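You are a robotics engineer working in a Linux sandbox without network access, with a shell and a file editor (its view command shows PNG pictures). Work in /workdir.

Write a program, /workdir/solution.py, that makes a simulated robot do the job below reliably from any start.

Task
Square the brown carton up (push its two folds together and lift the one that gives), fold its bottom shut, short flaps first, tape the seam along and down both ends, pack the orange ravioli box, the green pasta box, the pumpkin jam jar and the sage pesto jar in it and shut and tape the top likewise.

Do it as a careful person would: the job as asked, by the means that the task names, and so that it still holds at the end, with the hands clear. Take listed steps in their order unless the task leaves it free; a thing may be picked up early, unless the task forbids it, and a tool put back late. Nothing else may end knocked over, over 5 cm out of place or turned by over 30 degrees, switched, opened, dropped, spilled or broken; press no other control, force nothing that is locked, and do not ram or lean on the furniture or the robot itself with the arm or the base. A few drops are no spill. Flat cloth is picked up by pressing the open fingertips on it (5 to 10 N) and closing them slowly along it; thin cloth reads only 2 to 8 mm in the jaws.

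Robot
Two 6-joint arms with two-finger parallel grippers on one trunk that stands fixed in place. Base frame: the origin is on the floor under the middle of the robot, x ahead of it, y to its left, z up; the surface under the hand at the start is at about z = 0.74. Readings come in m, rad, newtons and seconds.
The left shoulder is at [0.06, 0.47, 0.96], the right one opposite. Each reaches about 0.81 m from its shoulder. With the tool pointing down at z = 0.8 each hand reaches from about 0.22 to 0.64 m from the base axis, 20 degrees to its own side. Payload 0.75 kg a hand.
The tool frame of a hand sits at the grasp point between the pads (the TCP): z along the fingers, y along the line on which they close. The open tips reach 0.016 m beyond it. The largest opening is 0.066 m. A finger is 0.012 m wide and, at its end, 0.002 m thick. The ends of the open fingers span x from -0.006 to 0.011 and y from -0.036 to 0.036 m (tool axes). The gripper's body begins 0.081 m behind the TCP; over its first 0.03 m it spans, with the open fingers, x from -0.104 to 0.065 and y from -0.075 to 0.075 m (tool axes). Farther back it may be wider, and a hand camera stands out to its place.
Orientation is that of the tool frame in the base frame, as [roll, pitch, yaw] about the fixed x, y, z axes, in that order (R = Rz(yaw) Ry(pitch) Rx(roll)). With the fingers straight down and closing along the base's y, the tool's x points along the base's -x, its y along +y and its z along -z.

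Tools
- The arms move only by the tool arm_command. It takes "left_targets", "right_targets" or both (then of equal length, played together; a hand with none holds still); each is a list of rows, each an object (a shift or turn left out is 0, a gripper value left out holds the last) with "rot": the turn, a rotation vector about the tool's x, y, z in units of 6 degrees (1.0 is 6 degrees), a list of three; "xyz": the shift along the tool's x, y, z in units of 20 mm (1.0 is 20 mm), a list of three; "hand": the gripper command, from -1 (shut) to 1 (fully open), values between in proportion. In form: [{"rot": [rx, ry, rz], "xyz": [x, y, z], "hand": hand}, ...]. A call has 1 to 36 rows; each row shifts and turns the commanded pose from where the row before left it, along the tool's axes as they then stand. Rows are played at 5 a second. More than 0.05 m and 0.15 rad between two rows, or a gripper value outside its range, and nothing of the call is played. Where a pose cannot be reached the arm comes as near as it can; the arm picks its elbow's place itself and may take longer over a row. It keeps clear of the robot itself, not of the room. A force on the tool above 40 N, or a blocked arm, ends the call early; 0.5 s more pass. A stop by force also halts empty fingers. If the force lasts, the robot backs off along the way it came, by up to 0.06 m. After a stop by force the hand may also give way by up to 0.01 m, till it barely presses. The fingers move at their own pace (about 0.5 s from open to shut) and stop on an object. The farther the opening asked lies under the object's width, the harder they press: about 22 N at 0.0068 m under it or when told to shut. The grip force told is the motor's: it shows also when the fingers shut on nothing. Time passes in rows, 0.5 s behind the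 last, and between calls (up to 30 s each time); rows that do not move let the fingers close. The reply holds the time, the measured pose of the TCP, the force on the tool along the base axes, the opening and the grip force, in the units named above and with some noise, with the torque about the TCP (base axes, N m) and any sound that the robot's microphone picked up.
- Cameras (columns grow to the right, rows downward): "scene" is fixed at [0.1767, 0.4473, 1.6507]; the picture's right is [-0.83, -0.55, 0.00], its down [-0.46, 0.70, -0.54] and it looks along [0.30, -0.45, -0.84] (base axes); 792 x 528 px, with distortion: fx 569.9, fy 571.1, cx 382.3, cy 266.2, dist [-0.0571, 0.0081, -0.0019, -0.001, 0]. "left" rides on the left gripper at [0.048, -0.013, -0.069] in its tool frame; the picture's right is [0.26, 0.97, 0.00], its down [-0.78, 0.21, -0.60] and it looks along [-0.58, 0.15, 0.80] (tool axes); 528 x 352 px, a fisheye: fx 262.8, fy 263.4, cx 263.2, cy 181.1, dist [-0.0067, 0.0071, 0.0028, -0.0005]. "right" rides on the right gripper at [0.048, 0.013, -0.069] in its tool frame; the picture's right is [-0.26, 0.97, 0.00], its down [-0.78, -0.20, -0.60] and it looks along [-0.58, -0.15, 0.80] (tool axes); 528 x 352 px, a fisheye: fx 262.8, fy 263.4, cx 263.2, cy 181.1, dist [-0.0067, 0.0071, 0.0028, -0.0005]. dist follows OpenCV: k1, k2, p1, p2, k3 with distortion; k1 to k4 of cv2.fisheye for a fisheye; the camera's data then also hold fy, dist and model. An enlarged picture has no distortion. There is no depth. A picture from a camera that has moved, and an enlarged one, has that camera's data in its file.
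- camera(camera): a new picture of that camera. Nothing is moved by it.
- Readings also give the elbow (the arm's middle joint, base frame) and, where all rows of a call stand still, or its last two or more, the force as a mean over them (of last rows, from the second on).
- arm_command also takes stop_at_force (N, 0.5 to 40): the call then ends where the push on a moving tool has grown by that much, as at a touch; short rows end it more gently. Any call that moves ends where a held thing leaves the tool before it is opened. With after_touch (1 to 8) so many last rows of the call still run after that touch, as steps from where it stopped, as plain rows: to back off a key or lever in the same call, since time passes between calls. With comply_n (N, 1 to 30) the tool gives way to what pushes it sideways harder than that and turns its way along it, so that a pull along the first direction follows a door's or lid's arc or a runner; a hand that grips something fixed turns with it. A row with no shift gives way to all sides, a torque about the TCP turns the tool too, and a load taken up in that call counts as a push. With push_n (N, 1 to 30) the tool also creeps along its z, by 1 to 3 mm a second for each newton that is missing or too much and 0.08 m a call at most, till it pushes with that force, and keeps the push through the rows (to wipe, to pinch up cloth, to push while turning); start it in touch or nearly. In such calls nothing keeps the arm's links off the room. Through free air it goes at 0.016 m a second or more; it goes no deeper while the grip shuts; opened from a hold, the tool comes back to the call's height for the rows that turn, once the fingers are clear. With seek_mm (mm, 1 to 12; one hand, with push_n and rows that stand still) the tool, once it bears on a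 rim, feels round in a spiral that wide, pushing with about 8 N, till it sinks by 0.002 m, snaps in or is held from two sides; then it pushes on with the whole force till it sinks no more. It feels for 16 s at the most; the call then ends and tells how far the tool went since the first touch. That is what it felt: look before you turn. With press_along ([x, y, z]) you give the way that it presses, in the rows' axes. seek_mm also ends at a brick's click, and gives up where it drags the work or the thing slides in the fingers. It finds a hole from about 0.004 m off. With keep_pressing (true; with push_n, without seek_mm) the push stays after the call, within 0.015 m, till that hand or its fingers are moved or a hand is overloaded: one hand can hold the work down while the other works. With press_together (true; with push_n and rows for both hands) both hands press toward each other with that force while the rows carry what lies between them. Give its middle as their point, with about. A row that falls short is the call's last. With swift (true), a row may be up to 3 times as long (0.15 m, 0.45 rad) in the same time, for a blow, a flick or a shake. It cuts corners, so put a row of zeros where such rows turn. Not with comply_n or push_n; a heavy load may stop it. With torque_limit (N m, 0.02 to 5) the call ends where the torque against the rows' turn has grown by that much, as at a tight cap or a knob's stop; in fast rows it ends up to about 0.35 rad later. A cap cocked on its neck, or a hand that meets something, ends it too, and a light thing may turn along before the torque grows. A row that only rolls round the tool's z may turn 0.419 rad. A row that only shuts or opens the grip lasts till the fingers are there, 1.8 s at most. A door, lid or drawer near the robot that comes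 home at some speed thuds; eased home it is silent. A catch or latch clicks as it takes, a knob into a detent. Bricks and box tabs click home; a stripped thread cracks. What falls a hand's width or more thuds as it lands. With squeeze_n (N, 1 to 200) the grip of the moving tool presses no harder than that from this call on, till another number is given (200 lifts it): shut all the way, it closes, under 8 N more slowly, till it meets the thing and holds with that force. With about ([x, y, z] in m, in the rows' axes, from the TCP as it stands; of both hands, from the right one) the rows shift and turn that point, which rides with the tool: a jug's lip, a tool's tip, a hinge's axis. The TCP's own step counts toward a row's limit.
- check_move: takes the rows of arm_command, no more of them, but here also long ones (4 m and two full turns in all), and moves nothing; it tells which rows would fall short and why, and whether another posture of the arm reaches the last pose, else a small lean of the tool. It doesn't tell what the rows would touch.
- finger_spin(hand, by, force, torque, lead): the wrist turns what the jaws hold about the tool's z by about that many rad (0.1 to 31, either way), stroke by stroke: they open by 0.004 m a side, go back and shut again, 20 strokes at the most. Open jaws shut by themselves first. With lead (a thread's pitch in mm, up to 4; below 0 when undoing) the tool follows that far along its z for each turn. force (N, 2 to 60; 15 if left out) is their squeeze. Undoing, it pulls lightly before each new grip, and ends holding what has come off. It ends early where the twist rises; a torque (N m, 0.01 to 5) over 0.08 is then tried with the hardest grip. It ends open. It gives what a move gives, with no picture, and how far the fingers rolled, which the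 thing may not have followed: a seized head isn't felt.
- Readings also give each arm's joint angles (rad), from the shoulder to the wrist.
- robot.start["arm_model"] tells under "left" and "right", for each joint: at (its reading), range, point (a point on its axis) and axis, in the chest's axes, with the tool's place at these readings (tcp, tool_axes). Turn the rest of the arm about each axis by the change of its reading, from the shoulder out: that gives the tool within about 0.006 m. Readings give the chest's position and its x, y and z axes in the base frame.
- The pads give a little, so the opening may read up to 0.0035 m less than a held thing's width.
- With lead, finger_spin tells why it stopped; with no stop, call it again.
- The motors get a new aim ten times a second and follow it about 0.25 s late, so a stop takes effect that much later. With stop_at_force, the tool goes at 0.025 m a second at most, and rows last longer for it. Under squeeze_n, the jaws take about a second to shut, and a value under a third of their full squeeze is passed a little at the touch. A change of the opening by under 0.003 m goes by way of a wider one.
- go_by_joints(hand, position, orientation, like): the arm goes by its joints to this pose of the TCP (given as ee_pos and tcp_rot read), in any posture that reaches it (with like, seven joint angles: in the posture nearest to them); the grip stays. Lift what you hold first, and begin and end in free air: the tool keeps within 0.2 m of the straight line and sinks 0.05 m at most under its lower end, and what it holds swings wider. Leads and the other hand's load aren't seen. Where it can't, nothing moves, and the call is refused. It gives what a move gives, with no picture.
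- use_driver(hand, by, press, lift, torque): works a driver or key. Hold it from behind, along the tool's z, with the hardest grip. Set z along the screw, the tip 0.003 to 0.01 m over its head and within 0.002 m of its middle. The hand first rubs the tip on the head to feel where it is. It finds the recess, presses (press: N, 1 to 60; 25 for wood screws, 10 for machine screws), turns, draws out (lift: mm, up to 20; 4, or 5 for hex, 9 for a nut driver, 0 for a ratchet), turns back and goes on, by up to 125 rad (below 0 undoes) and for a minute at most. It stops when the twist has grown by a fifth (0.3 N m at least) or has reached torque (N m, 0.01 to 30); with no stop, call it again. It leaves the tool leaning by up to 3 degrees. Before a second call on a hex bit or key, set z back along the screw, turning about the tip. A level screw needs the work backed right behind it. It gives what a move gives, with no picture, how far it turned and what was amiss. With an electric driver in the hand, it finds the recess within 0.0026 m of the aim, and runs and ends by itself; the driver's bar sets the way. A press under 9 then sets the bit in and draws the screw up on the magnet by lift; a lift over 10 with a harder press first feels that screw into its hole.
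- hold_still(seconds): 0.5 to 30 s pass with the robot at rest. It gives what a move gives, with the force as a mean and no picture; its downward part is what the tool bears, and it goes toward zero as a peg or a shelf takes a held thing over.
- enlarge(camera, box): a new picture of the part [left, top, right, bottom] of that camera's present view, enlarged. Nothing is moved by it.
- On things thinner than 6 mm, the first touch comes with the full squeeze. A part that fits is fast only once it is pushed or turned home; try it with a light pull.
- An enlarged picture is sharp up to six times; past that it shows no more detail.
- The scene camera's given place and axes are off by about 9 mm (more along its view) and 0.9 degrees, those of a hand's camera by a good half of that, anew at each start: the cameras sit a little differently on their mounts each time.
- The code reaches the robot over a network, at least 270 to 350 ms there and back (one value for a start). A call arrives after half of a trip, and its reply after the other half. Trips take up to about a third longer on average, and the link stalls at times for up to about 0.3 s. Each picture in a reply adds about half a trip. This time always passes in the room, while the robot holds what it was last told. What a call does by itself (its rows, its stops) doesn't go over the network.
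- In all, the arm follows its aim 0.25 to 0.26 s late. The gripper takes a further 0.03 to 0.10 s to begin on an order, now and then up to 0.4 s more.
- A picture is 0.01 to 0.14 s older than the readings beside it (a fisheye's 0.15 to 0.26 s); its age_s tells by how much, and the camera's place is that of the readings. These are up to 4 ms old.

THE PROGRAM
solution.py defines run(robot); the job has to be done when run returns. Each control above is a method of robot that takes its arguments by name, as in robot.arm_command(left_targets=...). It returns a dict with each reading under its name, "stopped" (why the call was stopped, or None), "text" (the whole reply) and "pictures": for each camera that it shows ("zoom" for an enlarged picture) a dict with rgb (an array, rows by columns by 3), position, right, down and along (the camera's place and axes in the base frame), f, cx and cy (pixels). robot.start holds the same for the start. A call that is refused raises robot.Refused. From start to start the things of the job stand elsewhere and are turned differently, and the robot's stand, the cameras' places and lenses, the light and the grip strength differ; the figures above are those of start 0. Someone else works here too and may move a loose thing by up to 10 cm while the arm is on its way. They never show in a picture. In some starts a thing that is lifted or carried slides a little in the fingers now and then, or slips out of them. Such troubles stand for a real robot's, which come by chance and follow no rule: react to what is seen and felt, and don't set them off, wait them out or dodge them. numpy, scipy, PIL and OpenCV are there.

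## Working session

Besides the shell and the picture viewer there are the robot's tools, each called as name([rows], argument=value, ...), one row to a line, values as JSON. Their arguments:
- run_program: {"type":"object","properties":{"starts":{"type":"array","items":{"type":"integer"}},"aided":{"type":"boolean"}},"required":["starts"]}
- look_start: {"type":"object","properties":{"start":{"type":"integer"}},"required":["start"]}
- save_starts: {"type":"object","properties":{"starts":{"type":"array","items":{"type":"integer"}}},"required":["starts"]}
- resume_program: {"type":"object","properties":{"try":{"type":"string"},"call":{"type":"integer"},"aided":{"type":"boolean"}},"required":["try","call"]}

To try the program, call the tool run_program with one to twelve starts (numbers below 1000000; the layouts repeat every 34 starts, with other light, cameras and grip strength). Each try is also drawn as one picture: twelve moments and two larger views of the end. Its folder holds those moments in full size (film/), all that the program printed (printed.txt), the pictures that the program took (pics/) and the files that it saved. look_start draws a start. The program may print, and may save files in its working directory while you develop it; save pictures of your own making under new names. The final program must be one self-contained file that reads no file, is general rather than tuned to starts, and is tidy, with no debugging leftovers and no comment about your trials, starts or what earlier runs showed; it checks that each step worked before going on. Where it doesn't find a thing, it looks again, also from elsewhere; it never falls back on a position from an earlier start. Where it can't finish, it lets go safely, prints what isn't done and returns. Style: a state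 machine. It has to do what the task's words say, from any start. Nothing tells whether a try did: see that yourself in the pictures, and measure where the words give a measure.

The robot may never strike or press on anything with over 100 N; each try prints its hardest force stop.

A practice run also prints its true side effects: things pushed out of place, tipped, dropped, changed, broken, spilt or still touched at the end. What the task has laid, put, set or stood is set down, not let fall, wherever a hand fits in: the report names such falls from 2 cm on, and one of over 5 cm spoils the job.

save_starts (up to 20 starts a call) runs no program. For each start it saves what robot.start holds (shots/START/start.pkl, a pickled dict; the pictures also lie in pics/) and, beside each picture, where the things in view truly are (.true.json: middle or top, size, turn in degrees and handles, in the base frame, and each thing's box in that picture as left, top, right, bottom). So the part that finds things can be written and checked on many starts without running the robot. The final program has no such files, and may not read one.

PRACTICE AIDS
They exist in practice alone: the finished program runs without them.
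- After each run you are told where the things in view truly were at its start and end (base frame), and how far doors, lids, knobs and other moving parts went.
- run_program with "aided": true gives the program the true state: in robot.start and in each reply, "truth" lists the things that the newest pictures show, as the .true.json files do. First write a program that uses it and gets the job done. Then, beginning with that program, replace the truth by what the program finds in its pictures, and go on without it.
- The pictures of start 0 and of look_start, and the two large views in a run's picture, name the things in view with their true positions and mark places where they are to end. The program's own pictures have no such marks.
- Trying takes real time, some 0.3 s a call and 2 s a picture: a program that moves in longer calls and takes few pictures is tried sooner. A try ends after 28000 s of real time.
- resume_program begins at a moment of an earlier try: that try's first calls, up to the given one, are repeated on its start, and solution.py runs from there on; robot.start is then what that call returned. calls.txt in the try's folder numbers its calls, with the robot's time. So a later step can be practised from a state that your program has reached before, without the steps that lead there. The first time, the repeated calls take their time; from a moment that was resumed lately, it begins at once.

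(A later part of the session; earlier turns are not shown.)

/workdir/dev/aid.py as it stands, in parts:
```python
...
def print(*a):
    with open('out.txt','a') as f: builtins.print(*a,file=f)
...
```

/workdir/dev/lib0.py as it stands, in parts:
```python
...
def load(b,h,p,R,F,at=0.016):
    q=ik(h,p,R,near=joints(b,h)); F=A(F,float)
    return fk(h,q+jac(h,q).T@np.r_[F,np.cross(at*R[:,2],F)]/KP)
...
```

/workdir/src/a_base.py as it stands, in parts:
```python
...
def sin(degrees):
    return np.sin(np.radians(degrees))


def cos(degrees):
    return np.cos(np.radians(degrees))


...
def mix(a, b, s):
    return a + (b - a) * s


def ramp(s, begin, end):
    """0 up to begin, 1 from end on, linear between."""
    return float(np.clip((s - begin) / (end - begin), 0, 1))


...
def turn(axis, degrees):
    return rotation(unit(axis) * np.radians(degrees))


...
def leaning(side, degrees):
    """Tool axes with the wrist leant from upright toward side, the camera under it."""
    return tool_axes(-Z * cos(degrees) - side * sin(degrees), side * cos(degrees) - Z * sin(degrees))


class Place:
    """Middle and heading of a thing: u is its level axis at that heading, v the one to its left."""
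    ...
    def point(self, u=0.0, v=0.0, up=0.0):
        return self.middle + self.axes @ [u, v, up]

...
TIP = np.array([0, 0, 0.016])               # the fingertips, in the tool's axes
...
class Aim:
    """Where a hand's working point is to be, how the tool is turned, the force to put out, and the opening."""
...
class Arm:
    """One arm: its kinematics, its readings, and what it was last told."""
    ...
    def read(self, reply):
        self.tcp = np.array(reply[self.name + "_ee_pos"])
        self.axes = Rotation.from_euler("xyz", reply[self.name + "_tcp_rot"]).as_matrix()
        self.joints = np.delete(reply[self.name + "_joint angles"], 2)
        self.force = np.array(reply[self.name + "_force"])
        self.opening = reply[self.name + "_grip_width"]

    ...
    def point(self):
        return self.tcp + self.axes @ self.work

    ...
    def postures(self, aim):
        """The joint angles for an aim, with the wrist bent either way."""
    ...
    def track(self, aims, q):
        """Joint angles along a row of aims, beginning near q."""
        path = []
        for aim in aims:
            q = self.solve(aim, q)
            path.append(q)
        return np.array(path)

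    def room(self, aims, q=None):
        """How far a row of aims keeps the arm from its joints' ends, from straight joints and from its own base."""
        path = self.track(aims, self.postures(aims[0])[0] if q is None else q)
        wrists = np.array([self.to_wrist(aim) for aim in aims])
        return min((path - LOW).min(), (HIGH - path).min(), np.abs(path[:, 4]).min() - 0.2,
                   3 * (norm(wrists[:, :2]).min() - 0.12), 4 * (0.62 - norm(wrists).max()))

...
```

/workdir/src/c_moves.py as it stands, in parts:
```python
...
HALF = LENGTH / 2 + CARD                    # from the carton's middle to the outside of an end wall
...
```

```bash
cd /workdir && cat dev/aid.py dev/truth_eyes.py dev/fake.py dev/fake_eyes.py mk o dev/log.py dev/pics.py dev/reachflip.py
```

```text
# ---- development only
import pickle, base64
np.set_printoptions(precision=3, suppress=True, linewidth=200)
import builtins
def print(*a):
    with open('out.txt','a') as f: builtins.print(*a,file=f)
LOG=[]; SNAP=[]; TRUTH={}; SEEN={}; COUNT=[0]
def mm(p): return (np.array(p)*1000).round().astype(int)
def pack(o):
    if isinstance(o,(Place,Aim,Hold)) or type(o).__name__ in globals().get('PLAIN',()): return {'__c':type(o).__name__,**{k:pack(v) for k,v in vars(o).items()}}
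    if isinstance(o,dict): return {k:pack(v) for k,v in o.items()}
    if isinstance(o,(list,tuple)): return type(o)(pack(v) for v in o)
    return o
def unpack(o):
    if isinstance(o,dict) and '__c' in o:
        x=object.__new__(globals()[o['__c']]); vars(x).update({k:unpack(v) for k,v in o.items() if k!='__c'}); return x
    if isinstance(o,dict): return {k:unpack(v) for k,v in o.items()}
    if isinstance(o,(list,tuple)): return type(o)(unpack(v) for v in o)
    return o
def memory(job):
    own=lambda o:pack({k:v for k,v in vars(o).items() if not isinstance(v,(Rig,Arm,Eyes)) and k!='robot'})
    return pickle.dumps({'job':own(job),'eyes':own(job.eyes),'left':own(job.left),'right':own(job.right),'n':COUNT[0],'seen':SEEN})
_call=Rig.call
def call(self,control,**k):
    r=_call(self,control,**k); COUNT[0]+=1
    if 'truth' in r and r.get('pictures'): TRUTH.clear(); TRUTH.update({t['name']:t for t in r['truth']}); SEEN.update(TRUTH)
    LOG.append((COUNT[0],control,{a:b for a,b in k.items() if not a.endswith('targets')},{a:b for a,b in r.items() if a!='pictures'},{a.name:(a.aim.point,a.point,a.sag) for a in self.arms}))
    odd=[l[:140] for l in r['text'].split('\n') if l and not l.startswith(('left_','right_','chest','clock','stopped: None','stopped: no','stops so far','pic','left joints','right joints'))]
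    if control in('arm_command','go_by_joints') and (odd or r['stopped']): print('  !',COUNT[0],[o for o in odd if not o.startswith('stopped')],(r['stopped'] or '')[:90])
    if 'clock' in r: self.clock=r['clock']
    return r
Rig.call=call
def true_box():
    T=TRUTH; g=lambda k:T.get('brown carton'+k); W=[np.array(g(k)['centre']) if g(k) else None for k in('',' back wall',' left wall',' right wall')]
    if all(w is None for w in W): return None
    if g('') and g('')['tilt']<30 or g('') and g('')['tilt']>150: v=turn(Z,g('')['yaw'])@-X
    elif W[2] is not None and W[3] is not None: v=unit(level(W[2]-W[3]))
    elif g(''): v=turn(Z,g('')['yaw'])@-X
    else:
        k=[k for k in(' back wall',' left wall',' right wall') if g(k)][0]; v=unit(level(np.array(g(k)['centre'])-g(k)['pivot'])+1e-9)
        if k!=' back wall': v=np.cross(Z,v)
    if v@[-0.4,0.9,0]<0: v=-v
    if W[2] is not None and W[3] is not None: c=(W[2]+W[3])/2
    elif W[0] is not None and W[1] is not None: c=(W[0]+W[1])/2
    else: return None
    return Place(c,heading(v)-90)
def status():
    s=''.join(f" {''.join(w[0] for w in n.split()[2:])}={x['now']:.0f}" for n,x in sorted(TRUTH.items()) if 'now' in x and (abs(x['now'])>1.5) and 'back wall' not in n and 'right wall' not in n)
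    b=true_box(); k=TRUTH.get('brown carton',{})
    return s+(f" | {mm(b.middle)} {b.yaw:.0f}" if b else ' | ?')+f" t{k.get('tilt')}"
def note(self,tag,*v):
    if tag not in globals().get('QUIET',()) and self.state in globals().get('WATCH',(self.state,)):
        self.rig.call('camera',camera='scene')
        print(f"[{COUNT[0]}] {tag}",*[mm(x) if np.abs(x).max()<2 else np.round(x) for x in v],*([gunline(self),status().split('|')[1]] if gunline(self) else [status(),'e',*[mm(a.point-a.aim.point) for a in self.rig.arms]]))
def gunline(self):
    if self.right.work is TIP or np.allclose(self.right.work,TIP) or 'red tape gun' not in TRUTH: return ''
    h=true_hold(self.right); b=true_box() or self.box; r=self.right.tcp+self.right.axes@h.roller
    g=TRUTH['red tape gun']; d=unit(np.array(g['centre'])-g['handles'][0]); rake=np.degrees(np.arctan2(-d@b.v,-d[2]))-10.6
    return f"roller {mm(b.local(r)-Z*0.054)} rake {rake:.0f} slip {mm(h.roller-self.right.work)} F{np.round(self.right.force@b.axes).astype(int)}"
def true_hold(arm):
    g=TRUTH['red tape gun']; p,R=arm.tcp,arm.axes; c=R.T@(np.array(g['centre'])-p); hd=R.T@(np.array(g['handles'][0])-p); d=unit(c-hd)
    G=turn(Z,180)@rotation(Y*np.arctan2(d[2],d[0]))@np.diag([-1.,1,-1]); G=G@rotation(Z*(np.arcsin(d@G[:,1])-np.arctan2(0.0167,0.0893)))
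    return Hold(G,(c+hd)/2+G@(GUN_ROLLER-[-0.0446,-0.0083,0]))
Job.note=note
def run(robot):
    job=Job(robot); SEEN.update({t['name']:t for t in robot.start.get('truth',[])}); job.rig.clock=robot.start['clock']
    if 'RESUME' in globals():
        m=pickle.loads(base64.b64decode(RESUME)); COUNT[0]=m['n']; SEEN.update(m['seen'])
        for k,o in(('job',job),('eyes',job.eyes),('left',job.left),('right',job.right)): vars(o).update(unpack(m[k]))
    if 'JUMP' in globals(): job.state=JUMP
    try:
        while job.state and not (job.state==globals().get('STOP') and SNAP):
            SNAP.append((COUNT[0],job.state,memory(job))); was=job.state; job.step()
            print(f'== {was} done [{COUNT[0]}] {job.rig.clock:.0f}s',status())
        SNAP.append((COUNT[0],job.state,memory(job)))
    except Trouble as t: print('TROUBLE',t)
    finally: pickle.dump({'log':LOG,'snap':SNAP},open('log.pkl','wb'))


class Eyes:
    def __init__(self, rig): self.rig=rig
    def snap(self,c='scene'): self.rig.call('camera',camera=c)
    def flat_carton(self):
        self.snap(); t=SEEN['brown carton']; p=Place(at_height(t['centre'],TABLE),t['yaw']+90); return Place(p.point(0,-0.075),p.yaw)
    def board(self):
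        t=SEEN['gift board']; return Place(at_height(t['centre'],TABLE),t['yaw'])
    def table_edge(self,flat): return min(0.31,flat.middle[0]-0.15)
    def carton(self,guess):
        self.snap(); b=true_box()
        if b is None: print('carton unseen'); guess.corner=corner(); return guess
        print('   carton',mm(b.middle),round(b.yaw),'off',mm(b.middle-guess.middle),round(b.yaw-guess.yaw),status())
        b=Place(at_height(b.middle,guess.middle[2]),b.yaw); b.corner=corner(); return b
    def gun(self):
        self.snap('right'); t=SEEN['red tape gun']; return Place(t['centre'],t['yaw'])
    def gun_in_hand(self):
        for c in('scene','right','left'):
            self.snap(c)
            if 'red tape gun' in TRUTH: h=true_hold(self.rig.right); print('   hold',mm(h.roller)); return h
        print('gun unseen'); return Hold(turn(Z,180)@turn(Y,47)@np.diag([-1.,1,-1]),[0.137,0.044,0.135])


def corner():
    for T in(TRUTH,SEEN):
        for k in('left','right'):
            if f'brown carton {k} wall' in T: return T[f'brown carton {k} wall']['now']
    return 85
# dry run of solution.py against a kinematic stand-in: fake.py START... | fake.py -r
import sys,glob,pickle,runpy,os,json,io,contextlib,numpy as np
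sys.path.insert(0,'/workdir/dev'); import lib0 as L
from scipy.spatial.transform import Rotation as Rot
class Fake:
    class Refused(Exception): pass
    def __init__(s,a):
        log=[]
        if a=='-r':
            run,n=open('/workdir/tmp/resume').read().split(); log=[e for e in pickle.load(open(f"/workdir/{run}/log.pkl","rb"))["log"] if e[0]<=int(n)]; a=run.split('start')[-1]
        s.st=st=int(a); s.start=pickle.load(open(f'/workdir/shots/{st%34}/start.pkl','rb')); s.pics=dict(s.start['pictures']); s.T={}
        for f in glob.glob(f'/workdir/shots/{st%34}/pics/*.true.json'): s.T.update({t['name']:t for t in json.load(open(f))['things']})
        for e in log: s.start.update(e[3]); s.T.update({t['name']:t for t in e[3].get('truth',[])})
        s.start['truth']=list(s.T.values()); s.r=dict(s.start); s.clock=0; s.n=0; s.said=set()
        s.P={h:(np.array(s.r[h+'_ee_pos']),Rot.from_euler('xyz',s.r[h+'_tcp_rot']).as_matrix()) for h in L.SIDES}
        s.q={h:np.array(s.r[h+'_joint angles'])[[0,1,3,4,5,6]] for h in L.SIDES}
    def reply(s,dt=0.4,**k):
        s.clock+=dt; r=dict(s.r,text='',stopped=None,clock=s.clock,pictures={}); r.update(k)
        for h in L.SIDES:
            r[h+'_ee_pos']=s.P[h][0].tolist(); r[h+'_tcp_rot']=Rot.from_matrix(s.P[h][1]).as_euler('xyz').tolist(); q=s.q[h].tolist(); r[h+'_joint angles']=q[:2]+[0]+q[2:]
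        return r
    def say(s,key,*t):
        if key not in s.said: s.said.add(key); print('FAKE',s.st,*key,*t,file=sys.__stdout__)
    def arm_command(s,**k):
        s.n+=1; st=sys._getframe(1)
        while st and st.f_code.co_name!='step': st=st.f_back
        st=st.f_locals['self'].state if st else ''
        for i in range(36):
          for h in L.SIDES:
            rows=k.get(h+'_targets',[])
            if i<len(rows):
                row=rows[i]; d=np.array(row['xyz'])*0.02; w=np.radians(6)*np.array(row['rot']); p,R=s.P[h]
                if np.linalg.norm(d)>0.05 or np.linalg.norm(w)>0.15: s.say((st,h,'step'),d,w)
                s.P[h]=(p+R@d,R@L.rmat(w)); q=L.ik(h,*s.P[h],near=s.q[h])
                if L.reach(h,*s.P[h])>0.592: s.say((st,h,'reach'),round(L.reach(h,*s.P[h]),3),(s.P[h][0]*1000).round())
                if q is not None:
                    if L.margin(q)<0.03: s.say((st,h,'limit'),q.round(2))
                    if np.abs(q-s.q[h]).max()>0.6: s.say((st,h,'jump'),s.q[h].round(2),q.round(2))
                    s.q[h]=q
        return s.reply(0.85+0.2*max(len(k.get(h+'_targets',[])) for h in L.SIDES))
    def go_by_joints(s,hand,position,orientation,like):
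        s.P[hand]=(np.array(position),Rot.from_euler('xyz',orientation).as_matrix()); s.q[hand]=np.delete(like,2); s.say((hand,'flip',s.n),s.q[hand].round(2)); return s.reply(4)
    def camera(s,camera): return s.reply(pictures={camera:s.pics[camera]})
    def enlarge(s,camera,box): return s.reply(pictures={'zoom':s.pics[camera]})
    def hold_still(s,seconds): return s.reply(seconds)
os.chdir("/workdir/tmp"); import signal; signal.alarm(100)
for a in sys.argv[1:]:
    F=Fake(a); G=runpy.run_path('/workdir/solution.py')['run'].__globals__ if 0 else {}
    exec(compile(open('/workdir/solution.py').read().replace('raise Trouble(','str('),'solution.py','exec'),G); exec(open('/workdir/dev/fake_eyes.py').read(),G); G['FAKE']=F
    with contextlib.redirect_stdout(io.StringIO()) as o: G['run'](F)
    print('FAKE',a,'done',round(F.clock),'s',F.n,'calls',open('out.txt').read().strip().split('\n')[-1][:60])
Job.note=lambda *a:None
def _flat(self,*a):
    import sys; g=sys._getframe(1).f_locals.get('goal')
    if g: return g
    t=FAKE.T.get('brown carton',{'centre':[.45,-.13,0],'yaw':-90}); p=Place(at_height(t['centre'],TABLE),t['yaw']+90); return Place(p.point(0,-0.075),p.yaw)
def _board(self): t=FAKE.T.get('gift board',{'centre':[.5,.22,0],'yaw':0}); return Place(at_height(t['centre'],TABLE),t['yaw'])
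Eyes.flat_carton=_flat; Eyes.board=_board; Eyes.carton=lambda self,g,*a,**k:(setattr(g,"corner",(80 if not hasattr(self,"k") else 90) if __import__("sys")._getframe(1).f_code.co_name=="true_up" else 85),setattr(self,"k",1) if __import__("sys")._getframe(1).f_code.co_name=="true_up" else 0,g)[-1]
Eyes.gun=lambda self:Place([0.45,-0.48,0.769],12)
Eyes.gun_in_hand=lambda self,*a:Hold(turn(Z,180)@turn(Y,47)@np.diag([-1.,1,-1]),[0.137,0.044,0.135])
Eyes.table_edge=lambda self,flat:min(0.31,flat.middle[0]-0.15)
#!/usr/bin/env python3
# mk [-r RUN STATE[:k]] [-s STOP] [-j JUMP] [-w watch,states] [-t] extra files...
import sys,glob,pickle,py_compile,os,base64
os.chdir('/workdir'); a=sys.argv[1:]; head=''; eyes='src/b_eyes.py'
while a and a[0].startswith('-'):
    o=a.pop(0)
    if o=='-r':
        run=sorted(glob.glob(f'runs/{a.pop(0)}*'))[-1]; name,_,k=a.pop(0).partition(':')
        n,st,m=[s for s in pickle.load(open(run+'/log.pkl','rb'))['snap'] if s[1]==name][int(k or 0)]
        head+=f'RESUME={base64.b64encode(m)!r}\n'; print('resume',run,'call',n); open('tmp/resume','w').write(f'{run} {n}')
    if o=='-s': head+=f'STOP={a.pop(0)!r}\n'
    if o=='-j': head+=f'JUMP={a.pop(0)!r}\n'
    if o=='-w': head+=f'WATCH={a.pop(0).split(",")!r}\n'
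    if o=='-t': eyes='dev/truth_eyes.py'
open('solution.py','w').write(''.join(open(f).read() for f in['src/a_base.py',eyes,'src/c_moves.py','src/d_job.py','dev/aid.py']+a)+head)
py_compile.compile('solution.py',doraise=True)
#!/bin/bash
# o RUN [from-pattern] [lines]
for d in runs/$1*; do echo "--- $d"; tr -s ' ' < $d/out.txt | sed 's/\[ /[/g; s/\. / /g; s/\.\]/]/g' | awk -v p="${2:-.}" '$0~p{f=1} f' | grep -v "survey done\|draw_near done\|goal .0 0 0" | cut -c1-${4:-150} | head -${3:-30}; done
# log.py RUNDIR from to : calls with tips, forces, stretch
import sys,glob,pickle,numpy as np
from scipy.spatial.transform import Rotation as R
run=sorted(glob.glob(f'/workdir/runs/{sys.argv[1]}*'))[-1]; a,b=map(int,sys.argv[2:4]); hs=sys.argv[4:] or ['left','right']
for n,c,k,r,A in pickle.load(open(run+'/log.pkl','rb'))['log']:
    if a<=n<=b and c not in('camera','enlarge'):
        s=f'{n}'
        for h in hs:
            p=np.array(r[h+'_ee_pos']); M=R.from_euler('xyz',r[h+'_tcp_rot']).as_matrix(); w=p-0.1997*M[:,2]-[0.06,0.47 if h=='left' else -0.47,0.96]
            s+=f" | {(A[h][1]*1000).round().astype(int)} e{((A[h][1]-A[h][0])*1000).round().astype(int)} F{np.round(r[h+'_force']).astype(int)} s{np.linalg.norm(w)*1000:.0f}"
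        print(' '.join(s.split()),(r['stopped'] or '')[:70])
# pics.py RUN cols width crop(l,t,r,b or -) calls... : pictures of those calls -> tmp/a.png
import sys,glob,pickle
from PIL import Image,ImageDraw
run=sorted(glob.glob(f'/workdir/runs/{sys.argv[1]}*'))[-1]; cols=int(sys.argv[2]); w=int(sys.argv[3]); crop=None if sys.argv[4]=='-' else tuple(map(int,sys.argv[4].split(',')))
calls=[e[0] for e in pickle.load(open(run+'/log.pkl','rb'))['log'] if e[1] in('camera','enlarge')]
fs=sorted(f for f in glob.glob(run+'/pics/*.png') if not f.split('/')[-1].startswith('000')); M=dict(zip(calls[::-1],fs[::-1]))
ims=[]
for a in sys.argv[5:]:
    for n in ([k for k in calls if int(a.split('-')[0])<=k<=int(a.split('-')[1])] if '-' in a else [int(a)]):
        im=Image.open(M[n]).convert('RGB')
        if crop and 'scene' in M[n]: im=im.crop(crop)
        im=im.resize((w,int(w*im.height/im.width)),Image.LANCZOS); ImageDraw.Draw(im).text((2,2),str(n),fill=(0,255,0),font_size=16); ims.append(im)
h=max(i.height for i in ims); W=Image.new('RGB',(cols*w,h*((len(ims)+cols-1)//cols)))
for j,im in enumerate(ims): W.paste(im,((j%cols)*w,(j//cols)*h))
W.save('/workdir/tmp/a.png')
import sys,itertools
G={}; exec(open('/workdir/src/a_base.py').read()+open('/workdir/src/c_moves.py').read(),G); globals().update(G)
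np.set_printoptions(precision=2,suppress=True,linewidth=200)
def aim(c,psi,phi,side,hand,tau):
    p=Place(c,psi); R=turn(p.v,phi)
    return Aim(p.point(0,side*HALF),R@leaning(side*p.v,90-tau)@turn(Z,90*hand))
PTS=np.array([[x,y,z] for x in(-.112,.065) for y in(-.021,.021) for z in(-.104,-.15)]+[[x,y,-.1] for x in(-.022,.022) for y in(-.075,.075)]+[[x,y,-.216] for x in(-.04,.04) for y in(-.04,.04)])
def clear(a):
    P=a.point+PTS@a.axes.T
    return min(np.maximum(P[:,0]-.17,P[:,2]-.83).min(),P[:,2].min()-.74)
for d in(1,-1):
    arm=Arm('left'); best=[]
    for hand,t0,tm,k in itertools.product((1,-1),(20,30,40),(-30,-15,0,15,30),(0,1)):
          R=[];J=[];C=[]
          for c,p0 in(((.39,-.13),40),((.37,-.15),48),((.40,-.16),48)):
            A=[]
            for s in np.linspace(0,1,21):
                psi=mix(p0,45,s); phi=180*ramp(s,.1,.85); z=mix(mix(.85,.81,s),.925,min(ramp(s,0,.15),1-ramp(s,.85,1)))
                A.append(aim([c[0],c[1]-.05*s,z],psi,d*phi,1,hand,t0*cos(phi)+tm*sin(phi)))
            q=arm.postures(A[0])[k]; P=arm.track(A,q); R.append(arm.room(A,q)); J.append(np.abs(np.diff(P,axis=0)).max()); C.append(min(map(clear,A)))
          best.append((round(float(min(R)),2),hand,t0,tm,k,round(float(max(J)),2),round(min(C)*1000)))
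    best.sort(reverse=True); print(d,[b for b in best if b[0]>0.02][:14])
```

View /workdir/start0/pics/000_scene.png

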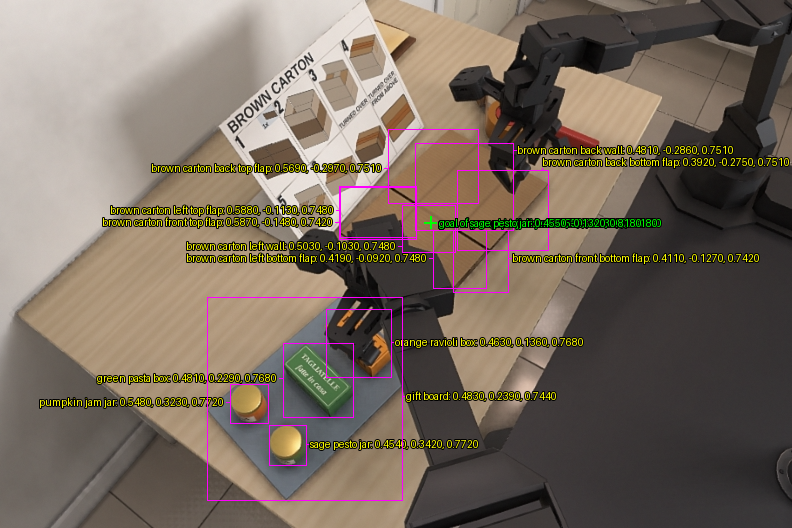

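```bash
cd /workdir && cat > dev/reachflip.py <<'E'
import sys,itertools,pickle,glob
G={}; exec(open('/workdir/src/a_base.py').read()+open('/workdir/src/c_moves.py').read(),G); globals().update(G)
np.set_printoptions(precision=2,suppress=True,linewidth=200)
PTS=np.array([[x,y,z] for x in(-.112,.065) for y in(-.021,.021) for z in(-.104,-.15)]+[[x,y,-.1] for x in(-.022,.022) for y in(-.075,.075)]+[[x,y,-.216] for x in(-.04,.04) for y in(-.04,.04)])
def clear(a):
    P=a.point+PTS@a.axes.T
    return np.hypot(np.maximum(P[:,0]-.17,0),np.maximum(P[:,2]-.83,0)).min(),P[:,2].min()
for run in('045','046'):
  for n,c,k,r,A in pickle.load(open(glob.glob(f'/workdir/runs/{run}*/log.pkl')[0],'rb'))['log']:
    if "body" in r['text']:
        R=Rotation.from_euler('xyz',r['left_tcp_rot']).as_matrix(); p=np.array(r['left_ee_pos'])+R@TIP; P=p+PTS@R.T; d=np.hypot(np.maximum(P[:,0]-.17,0),np.maximum(P[:,2]-.83,0)); print(run,n,p,np.array(clear(Aim(p,R)))*1000,P[d.argmin()],PTS[d.argmin()])
def aim(c,psi,phi,side,hand,tau,skew):
    p=Place(c,psi); R=turn(p.v,phi)
    return Aim(p.point(0,side*HALF),turn(Z,skew)@R@leaning(side*p.v,90-tau)@turn(Z,90*hand))
for name,side in(('left',1),('right',-1)):
  for d in(1,-1):
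    arm=Arm(name); best=[]
    for hand,de,t0,t1,tm,skew in itertools.product((1,-1),(-30,-15,0,15,30),(22,35),(25,38),(-25,0,25),(0,-10) if side<0 else (0,)):
        paths=[]
        for c,p0,e in(((.39,-.13),40,(.38,-.17)),((.36,-.16),48,(.40,-.23))):
            A=[]
            for s in np.linspace(0,1,15):
                psi=mix(p0,10,ramp(s,.1,.5)); phi=180*ramp(s,.15,.87); z=mix(mix(.845,.812,s),.925,min(ramp(s,0,.15),1-ramp(s,.87,1)))
                A.append(aim([*mix(np.array(c),np.array(e),ramp(s,.1,.6)),z],psi,de+d*phi,side,hand,mix(t0,t1,phi/180)*cos(phi)+tm*sin(phi),skew*(1-ramp(s,.1,.5))))
            paths.append(A)
        C=np.min([clear(a) for A in paths for a in A],axis=0)
        if C[0]<.05 or C[1]<.79: continue
        for k in(0,1):
            R=min(arm.room(A,arm.postures(A[0])[k]) for A in paths)
            best.append((round(float(R),2),hand,de,t0,t1,tm,skew,k,round(C[0]*1000),round(C[1]*1000)))
    best.sort(reverse=True); print(name,d,*best[:7],sep='\n  ')
E
time timeout 500 python3 dev/reachflip.py
```

```text
045 226 [ 0.3  -0.07  0.91] [ 12.39 786.47] [0.18 0.02 0.79] [-0.11  0.02 -0.15]
045 228 [ 0.29 -0.07  0.91] [  8.27 784.99] [0.18 0.02 0.78] [-0.11  0.02 -0.15]
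045 230 [ 0.34 -0.04  0.84] [  0.   771.13] [ 0.16 -0.    0.79] [-0.11 -0.02 -0.15]
046 219 [ 0.28 -0.02  0.86] [  7.68 832.51] [0.18 0.05 0.83] [-0.02 -0.07 -0.1 ]
046 222 [ 0.28 -0.02  0.86] [  7.42 831.59] [0.18 0.05 0.83] [-0.02 -0.07 -0.1 ]
left
  1
left
  -1
right
  1
  (0.4, 1, -30, 35, 38, 0, -10, 0, 101, 797)
  (0.4, 1, -30, 22, 38, 0, -10, 0, 101, 797)
  (0.38, 1, -30, 35, 38, 0, 0, 0, 101, 797)
  (0.36, 1, -15, 22, 38, 0, -10, 0, 119, 808)
  (0.35, 1, -15, 35, 38, 0, -10, 0, 119, 809)
  (0.34, 1, -15, 35, 38, -25, -10, 0, 108, 794)
  (0.34, 1, -15, 22, 38, -25, -10, 0, 112, 794)
right
  -1
  (0.41, -1, -30, 35, 38, 0, 0, 0, 146, 803)
  (0.41, -1, -30, 35, 38, 0, -10, 0, 146, 803)
  (0.4, -1, 0, 35, 38, 25, -10, 0, 138, 802)
  (0.4, -1, -15, 35, 38, 25, 0, 0, 145, 797)
  (0.4, -1, -15, 35, 38, 25, -10, 0, 140, 797)
  (0.4, -1, -30, 22, 38, 0, -10, 0, 146, 803)
  (0.38, -1, -15, 22, 38, 25, -10, 0, 147, 797)
real	0m4.986s
user	0m4.700s
sys	0m0.186s
```

```bash
cd /workdir && sed -i 's/if C\[0\]<.05 or C\[1\]<.79/if C[0]<.012 or C[1]<.785/; s/mix(.845,.812,s)/mix(.855,.812,s)/; s/((.36,-.16),48/((.37,-.16),48/; s/((.36,-.16),48/((.37,-.16),48/; s/(22,35),(25,38),(-25,0,25)/(25,35,42),(25,35,42),(-25,0,25)/; s/(("left",1),("right",-1))/(("left",1),)/' dev/reachflip.py && time timeout 500 python3 dev/reachflip.py | sed -n '6,23p'
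```

```text
left
  1
  (0.04, 1, 0, 42, 35, 25, 0, 0, 37, 808)
  (0.04, 1, 0, 42, 25, 25, 0, 0, 37, 786)
  (-0.03, 1, 30, 35, 42, -25, 0, 1, 34, 803)
  (-0.03, 1, 30, 35, 35, -25, 0, 1, 34, 793)
  (-0.03, 1, 30, 25, 35, -25, 0, 1, 14, 793)
  (-0.03, 1, 0, 42, 42, 25, 0, 0, 37, 823)
  (-0.03, 1, 0, 42, 25, 0, 0, 0, 37, 786)
left
  -1
  (0.11, -1, 30, 25, 35, 0, 0, 1, 14, 797)
  (0.09, 1, 30, 25, 42, 0, 0, 1, 14, 803)
  (0.09, -1, 30, 25, 42, 0, 0, 1, 14, 811)
  (0.08, -1, 30, 25, 35, -25, 0, 1, 14, 797)
  (0.07, 1, 30, 25, 42, -25, 0, 1, 14, 788)
  (0.07, -1, 30, 25, 42, -25, 0, 1, 14, 811)
  (0.04, -1, 0, 42, 42, 25, 0, 1, 37, 823)
real	0m14.586s
user	0m14.639s
sys	0m0.036s
```

```bash
cd /workdir && cat > dev/reachflip2.py <<'E'
exec(open('/workdir/dev/reachflip.py').read().split("for run in")[0])
def aim(c,psi,phi,side,tau,skew):
    p=Place(c,psi); R=turn(p.v,phi)
    return Aim(p.point(0,side*HALF),turn(Z,skew)@R@leaning(side*p.v,90-tau)@turn(Z,90*side))
for name,side in(('left',1),('right',-1)):
    arm=Arm(name); best=[]
    for de,t0,t1,skew in itertools.product(range(-180,180,15),range(-40,41,20),range(-40,41,20),(0,)):
        paths=[]
        for c,p0,e in(((.39,-.13),40,(.42,-.14)),((.36,-.16),48,(.39,-.18))):
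            A=[]
            for s in np.linspace(0,1,11):
                psi=mix(p0,12,ramp(s,.2,.7)); phi=90*ramp(s,.2,.8); z=mix(mix(.865,.83,s),.92,min(ramp(s,0,.2),1-ramp(s,.8,1)))
                A.append(aim([*mix(np.array(c),np.array(e),ramp(s,.2,.7)),z],psi,de+phi,side,mix(t0,t1,phi/90),skew*(1-ramp(s,.1,.5))))
            paths.append(A)
        C=np.min([clear(a) for A in paths for a in A],axis=0)
        if C[0]<.02 or C[1]<.797: continue
        for k in(0,1):
            R=min(arm.room(A,arm.postures(A[0])[k]) for A in paths)
            best.append((round(float(R),2),de,t0,t1,k,round(C[0]*1000),round(C[1]*1000)))
    best.sort(reverse=True); print(name,*best[:12],sep='\n  ')
E
time timeout 500 python3 dev/reachflip2.py
```

```text
left
  (0.04, 45, 40, -40, 1, 36, 819)
  (-0.02, 75, 40, -40, 1, 26, 815)
  (-0.02, -30, 40, 40, 0, 23, 799)
  (-0.03, 60, 40, -40, 1, 31, 825)
  (-0.03, 30, 40, -40, 1, 41, 799)
  (-0.09, 90, 40, -40, 0, 22, 800)
  (-0.55, 90, 40, -40, 1, 22, 800)
  (-0.81, 30, 40, -40, 0, 41, 799)
  (-0.92, -30, 40, 40, 1, 23, 799)
  (-1.21, 45, 40, -40, 0, 36, 819)
  (-1.83, 60, 40, -40, 0, 31, 825)
  (-2.08, 75, 40, -40, 0, 26, 815)
right
  (0.5, 105, -40, -40, 0, 218, 815)
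  (0.45, 120, -40, -40, 0, 231, 818)
  (0.41, 90, -40, -40, 0, 206, 800)
  (0.33, 120, -20, -40, 0, 245, 817)
  (0.3, 105, -20, -40, 0, 224, 806)
  (0.26, 90, -20, -40, 0, 206, 800)
  (0.21, 90, -40, -40, 1, 206, 800)
  (0.13, 105, -40, -40, 1, 218, 815)
  (0.05, 120, 0, -40, 0, 245, 798)
  (0.05, 90, 0, -40, 0, 206, 800)
  (0.05, 60, 0, -40, 0, 166, 798)
  (0.01, 105, -20, -40, 1, 224, 806)
real	0m3.175s
user	0m3.289s
sys	0m0.036s
```

```bash
cd /workdir && cat > dev/reachflip2.py <<'E'
exec(open('/workdir/dev/reachflip.py').read().split("for run in")[0])
def aim(c,psi,phi,side,tau):
    p=Place(c,psi); R=turn(p.v,phi)
    return Aim(p.point(0,side*HALF),R@leaning(side*p.v,90-tau)@turn(Z,90*side))
for name,side in(('left',1),('right',-1)):
  for d in(1,-1):
    arm=Arm(name); best=[]
    for de,t0,t1,tm in itertools.product([-30,-15,0,15,30,150,165,180,195,210],(20,30),(28,36),(-20,0,20)):
        paths=[]
        for c,psi in(((.39,-.14),15),((.43,-.23),3),((.38,-.22),12)):
            A=[]
            for s in np.linspace(0,1,13):
                phi=180*ramp(s,.15,.85); z=mix(mix(.855,.818,s),.925,min(ramp(s,0,.15),1-ramp(s,.85,1)))
                A.append(aim([*c,z],psi,de+d*phi,side,np.sign(cos(de))*mix(t0,t1,phi/180)*cos(phi)+tm*sin(phi)))
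            paths.append(A)
        C=np.min([clear(a) for A in paths for a in A],axis=0)
        if C[0]<.03 or C[1]<.80: continue
        for k in(0,1):
            R=min(arm.room(A,arm.postures(A[0])[k]) for A in paths)
            best.append((round(float(R),2),de,t0,t1,tm,k,round(C[0]*1000),round(C[1]*1000)))
    best.sort(reverse=True); print(name,d,*best[:6],sep='\n  ')
E
time timeout 500 python3 dev/reachflip2.py
```

```text
left
  1
  (-0.02, 15, 20, 36, -20, 1, 85, 810)
  (-0.04, -15, 30, 36, -20, 1, 55, 810)
  (-0.04, -15, 20, 36, -20, 1, 48, 810)
  (-0.04, -30, 30, 36, 0, 1, 38, 805)
  (-0.04, -30, 30, 36, -20, 1, 37, 805)
  (-0.04, -30, 20, 36, 20, 1, 41, 805)
left
  -1
  (0.09, 180, 20, 36, 0, 1, 65, 816)
  (0.05, 180, 20, 36, 20, 1, 65, 816)
  (0.05, 0, 20, 36, 0, 0, 67, 813)
  (0.05, 0, 20, 36, -20, 0, 67, 805)
  (-0.0, 195, 20, 36, 20, 1, 93, 810)
  (-0.02, 210, 30, 36, -20, 0, 95, 805)
right
  1
  (0.41, 180, 30, 36, 20, 0, 134, 807)
  (0.41, 180, 20, 36, 20, 0, 135, 805)
  (0.41, 150, 30, 36, 0, 0, 112, 800)
  (0.41, 150, 20, 36, 0, 0, 112, 800)
  (0.39, 165, 20, 36, 0, 0, 128, 810)
  (0.38, 165, 30, 36, 0, 0, 128, 810)
right
  -1
  (0.41, 0, 20, 36, 20, 0, 138, 806)
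  (0.41, -30, 30, 36, 0, 0, 125, 805)
  (0.41, -30, 20, 36, 0, 0, 132, 805)
  (0.4, 0, 30, 36, 20, 0, 135, 807)
  (0.38, 15, 20, 36, 20, 0, 137, 809)
  (0.38, -15, 30, 36, 0, 0, 142, 810)
real	0m4.611s
user	0m4.598s
sys	0m0.081s
```

```bash
cd /workdir && cat > tmp/t.py <<'E'
exec(open('/workdir/dev/reachflip2.py').read().split("for name,side")[0])
arm=Arm('left'); side=1
for d,de,t0,t1,tm,k in((-1,180,20,36,0,1),(1,0,20,36,0,1),(1,0,20,36,-20,1)):
  for c,psi in(((.39,-.14),15),((.43,-.23),3),((.38,-.22),12)):
    A=[]
    for s in np.linspace(0,1,7):
        phi=180*s; z=mix(mix(.855,.818,s),.925,min(ramp(s,0,.15),1-ramp(s,.85,1)))
        A.append(aim([*c,z],psi,de+d*phi,side,np.sign(cos(de))*mix(t0,t1,phi/180)*cos(phi)+tm*sin(phi)))
    P=np.degrees(arm.track(A,arm.postures(A[0])[k])).round().astype(int); print(d,de,c,psi,'pitch',P[0,1]+P[0,2]-90,P[-1,1]+P[-1,2]-90,'q4',P[:,3],'q5',P[:,4],'q6',P[:,5],round(max(map(arm.stretch,A)),3))
E
python3 tmp/t.py
```

```text
-1 180 (0.39, -0.14) 15 pitch 54 49 q4 [-38 -17 -10 -29 -57 -85 -60] q5 [-39 -32 -49 -60 -55 -40 -21] q6 [112  70  35  15   5   4 -45] 0.432
-1 180 (0.43, -0.23) 3 pitch 34 27 q4 [ -78  -65  -43  -55  -82 -110 -114] q5 [-38 -28 -39 -52 -57 -55 -33] q6 [150 112  62  41  35  32   3] 0.569
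-1 180 (0.38, -0.22) 12 pitch 45 39 q4 [-43 -18  -9 -29 -60 -93 -85] q5 [-31 -24 -40 -51 -49 -38 -17] q6 [121  73  36  19  13  17 -17] 0.495
1 0 (0.39, -0.14) 15 pitch 54 49 q4 [-38 -63 -52 -29  -6  -3 -60] q5 [-39 -43 -56 -60 -47 -18 -21] q6 [-68 -17   1  15  32  59 135] 0.419
1 0 (0.43, -0.23) 3 pitch 34 27 q4 [ -78  -93  -78  -55  -39  -84 -114] q5 [-38 -50 -56 -52 -36 -17 -33] q6 [-30  15  31  41  60 133 183] 0.546
1 0 (0.38, -0.22) 12 pitch 45 39 q4 [-43 -69 -54 -29  -4   2  95] q5 [-31 -37 -49 -51 -38 -10  17] q6 [-59  -6   8  19  32  55 -17] 0.484
1 0 (0.39, -0.14) 15 pitch 54 49 q4 [-38 -43 -21   7  34  74 120] q5 [-39 -50 -63 -59 -36 -11  21] q6 [-68 -34 -19  -4   3 -15 -45] 0.419
1 0 (0.43, -0.23) 3 pitch 34 27 q4 [-78 -73 -47 -19   1  36  66] q5 [-38 -49 -52 -44 -19  13  33] q6 [-30  -3   5  14  25  13   3] 0.544
1 0 (0.38, -0.22) 12 pitch 45 39 q4 [-43 -46 -21  10  43 121  95] q5 [-31 -42 -53 -49 -30  -9  17] q6 [-59 -27 -17  -6  -7 -63 -17] 0.484
```

```bash
cd /workdir && cat > tmp/t.py <<'E'
import glob,json,numpy as np
for st in range(34):
    T={}
    for f in sorted(glob.glob(f'shots/{st}/pics/*.true.json')): T.update({t['name']:t for t in json.load(open(f))['things']})
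    s=f'{st:2d}'
    b=T.get('gift board'); s+=f" B{b['centre'][0]*100:.0f},{b['centre'][1]*100:.0f},{b['yaw']:.0f}" if b else ' -'
    for k in('orange ravioli box','green pasta box','pumpkin jam jar','sage pesto jar'):
        t=T.get(k)
        if t: c=np.array(t['centre']); s+=f" |{c[0]*100:.0f},{c[1]*100:.0f}"+(f",{t['yaw']:.0f}" if 'box' in k else '')+f" D{np.hypot(c[0]-.06,c[1]-.47)*100:.0f}"
        else: s+=' |-'
    g=T.get('red tape gun'); s+=f" G{g['centre'][0]*100:.0f},{g['centre'][1]*100:.0f},{g['yaw']:.0f}" if g else ' G-'
    print(s)
print({k:v['size'] for k,v in T.items() if 'carton' not in k})
E
python3 tmp/t.py
```

```text
 0 B48,24,169 |46,14,169 D52 |48,23,169 D49 |55,32 D51 |45,34 D41 G-
 1 B46,9,-94 |57,8,-94 D64 |47,9,-94 D56 |37,14 D45 |37,5 D52 G-
 2 B51,20,-179 |51,10,-179 D59 |51,19,-179 D53 |56,30 D53 |46,30 D44 G-
 3 B45,28,131 |38,21,131 D41 |45,28,131 D43 |56,31 D52 |49,38 D44 G-
 4 - |47,22,102 D48 |56,24,102 D55 |68,21 D67 |66,31 D62 G-
 5 B35,25,3 |35,36,3 D31 |35,26,3 D36 |31,16 D40 |41,16 D46 G-
 6 B45,21,132 |37,14,132 D45 |44,20,132 D47 |55,24 D54 |49,31 D46 G-
 7 B46,24,76 |36,26,76 D37 |46,24,76 D46 |55,17 D57 |57,26 D55 G-
 8 B58,18,-165 |60,8,-165 D67 |58,17,-165 D60 |60,28 D57 |51,26 D50 G-
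 9 B48,23,-73 |59,26,-73 D57 |50,23,-73 D50 |38,24 D39 |41,15 D47 G-
10 B39,14,154 |34,5,154 D51 |39,14,154 D47 |48,21 D49 |39,25 D40 G-
11 B54,16,95 |43,15,95 D49 |52,16,95 D56 |63,12 D67 |62,22 D62 G-
12 B40,22,80 |29,24,80 D33 |39,23,80 D41 |48,16 D52 |50,25 D49 G-
13 B45,26,-36 |52,35,-36 D47 |46,27,-36 D45 |36,22 D39 |44,16 D49 G-
14 B41,27,-83 |52,28,-83 D50 |42,27,-83 D41 |31,31 D30 |32,21 D37 G-
15 B40,29,-17 |43,39,-17 D38 |41,30,-17 D38 |33,22 D37 |42,19 D46 G-
16 B49,21,-3 |50,31,-3 D46 |49,22,-3 D50 |44,12 D52 |53,11 D59 G-
17 B57,20,-104 |67,17,-104 D68 |58,19,-104 D59 |49,27 D48 |47,17 D50 G-
18 B58,24,-75 |68,26,-75 D66 |59,24,-75 D58 |48,26 D47 |50,16 D54 G-
19 B50,10,-165 |52,0,-165 D66 |50,10,-165 D58 |52,21 D53 |42,18 D46 G-
20 B48,15,-111 |58,11,-111 D63 |49,14,-111 D54 |41,22 D43 |37,14 D46 G-
21 B44,19,166 |41,9,166 D52 |43,18,166 D47 |51,27 D49 |41,29 D40 G-
22 B38,20,-6 |39,30,-6 D37 |38,21,-6 D41 |32,11 D44 |42,10 D51 G-
23 B42,13,77 |32,15,77 D41 |41,13,77 D49 |50,6 D60 |52,15 D56 G-
24 B54,13,100 |44,11,100 D52 |53,13,100 D58 |64,10 D69 |62,19 D63 G-
25 B42,19,176 |41,9,176 D52 |42,18,176 D46 |48,28 D46 |38,29 D37 G-
26 B46,14,-82 |56,16,-82 D59 |47,15,-82 D52 |36,18 D42 |37,8 D49 G-
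27 B56,15,97 |46,13,97 D52 |55,14,97 D59 |66,11 D70 |65,20 D64 G-
28 B37,17,-177 |37,6,-177 D51 |37,16,-177 D44 |41,26 D41 |31,26 D33 G-
29 - |34,12,108 D45 |44,16,108 D49 |55,14 D59 |52,23 D52 G-
30 B41,21,70 |31,24,70 D34 |40,21,70 D43 |48,13 D54 |52,22 D52 G-
31 B46,18,-166 |48,8,-166 D58 |46,17,-166 D50 |48,28 D46 |39,26 D39 G-
32 B43,16,-177 |43,5,-177 D56 |43,14,-177 D49 |47,25 D46 |37,25 D38 G-
33 B48,18,-48 |56,24,-48 D55 |49,18,-48 D52 |38,15 D45 |44,8 D55 G42,-50,12
{'orange ravioli box': [0.11, 0.052, 0.04], 'green pasta box': [0.11, 0.052, 0.04], 'pumpkin jam jar': [0.05, 0.05, 0.048], 'sage pesto jar': [0.05, 0.05, 0.048], 'gift board': [0.2, 0.3, 0.008], 'red tape gun': [0.307, 0.125, 0.058]}
```

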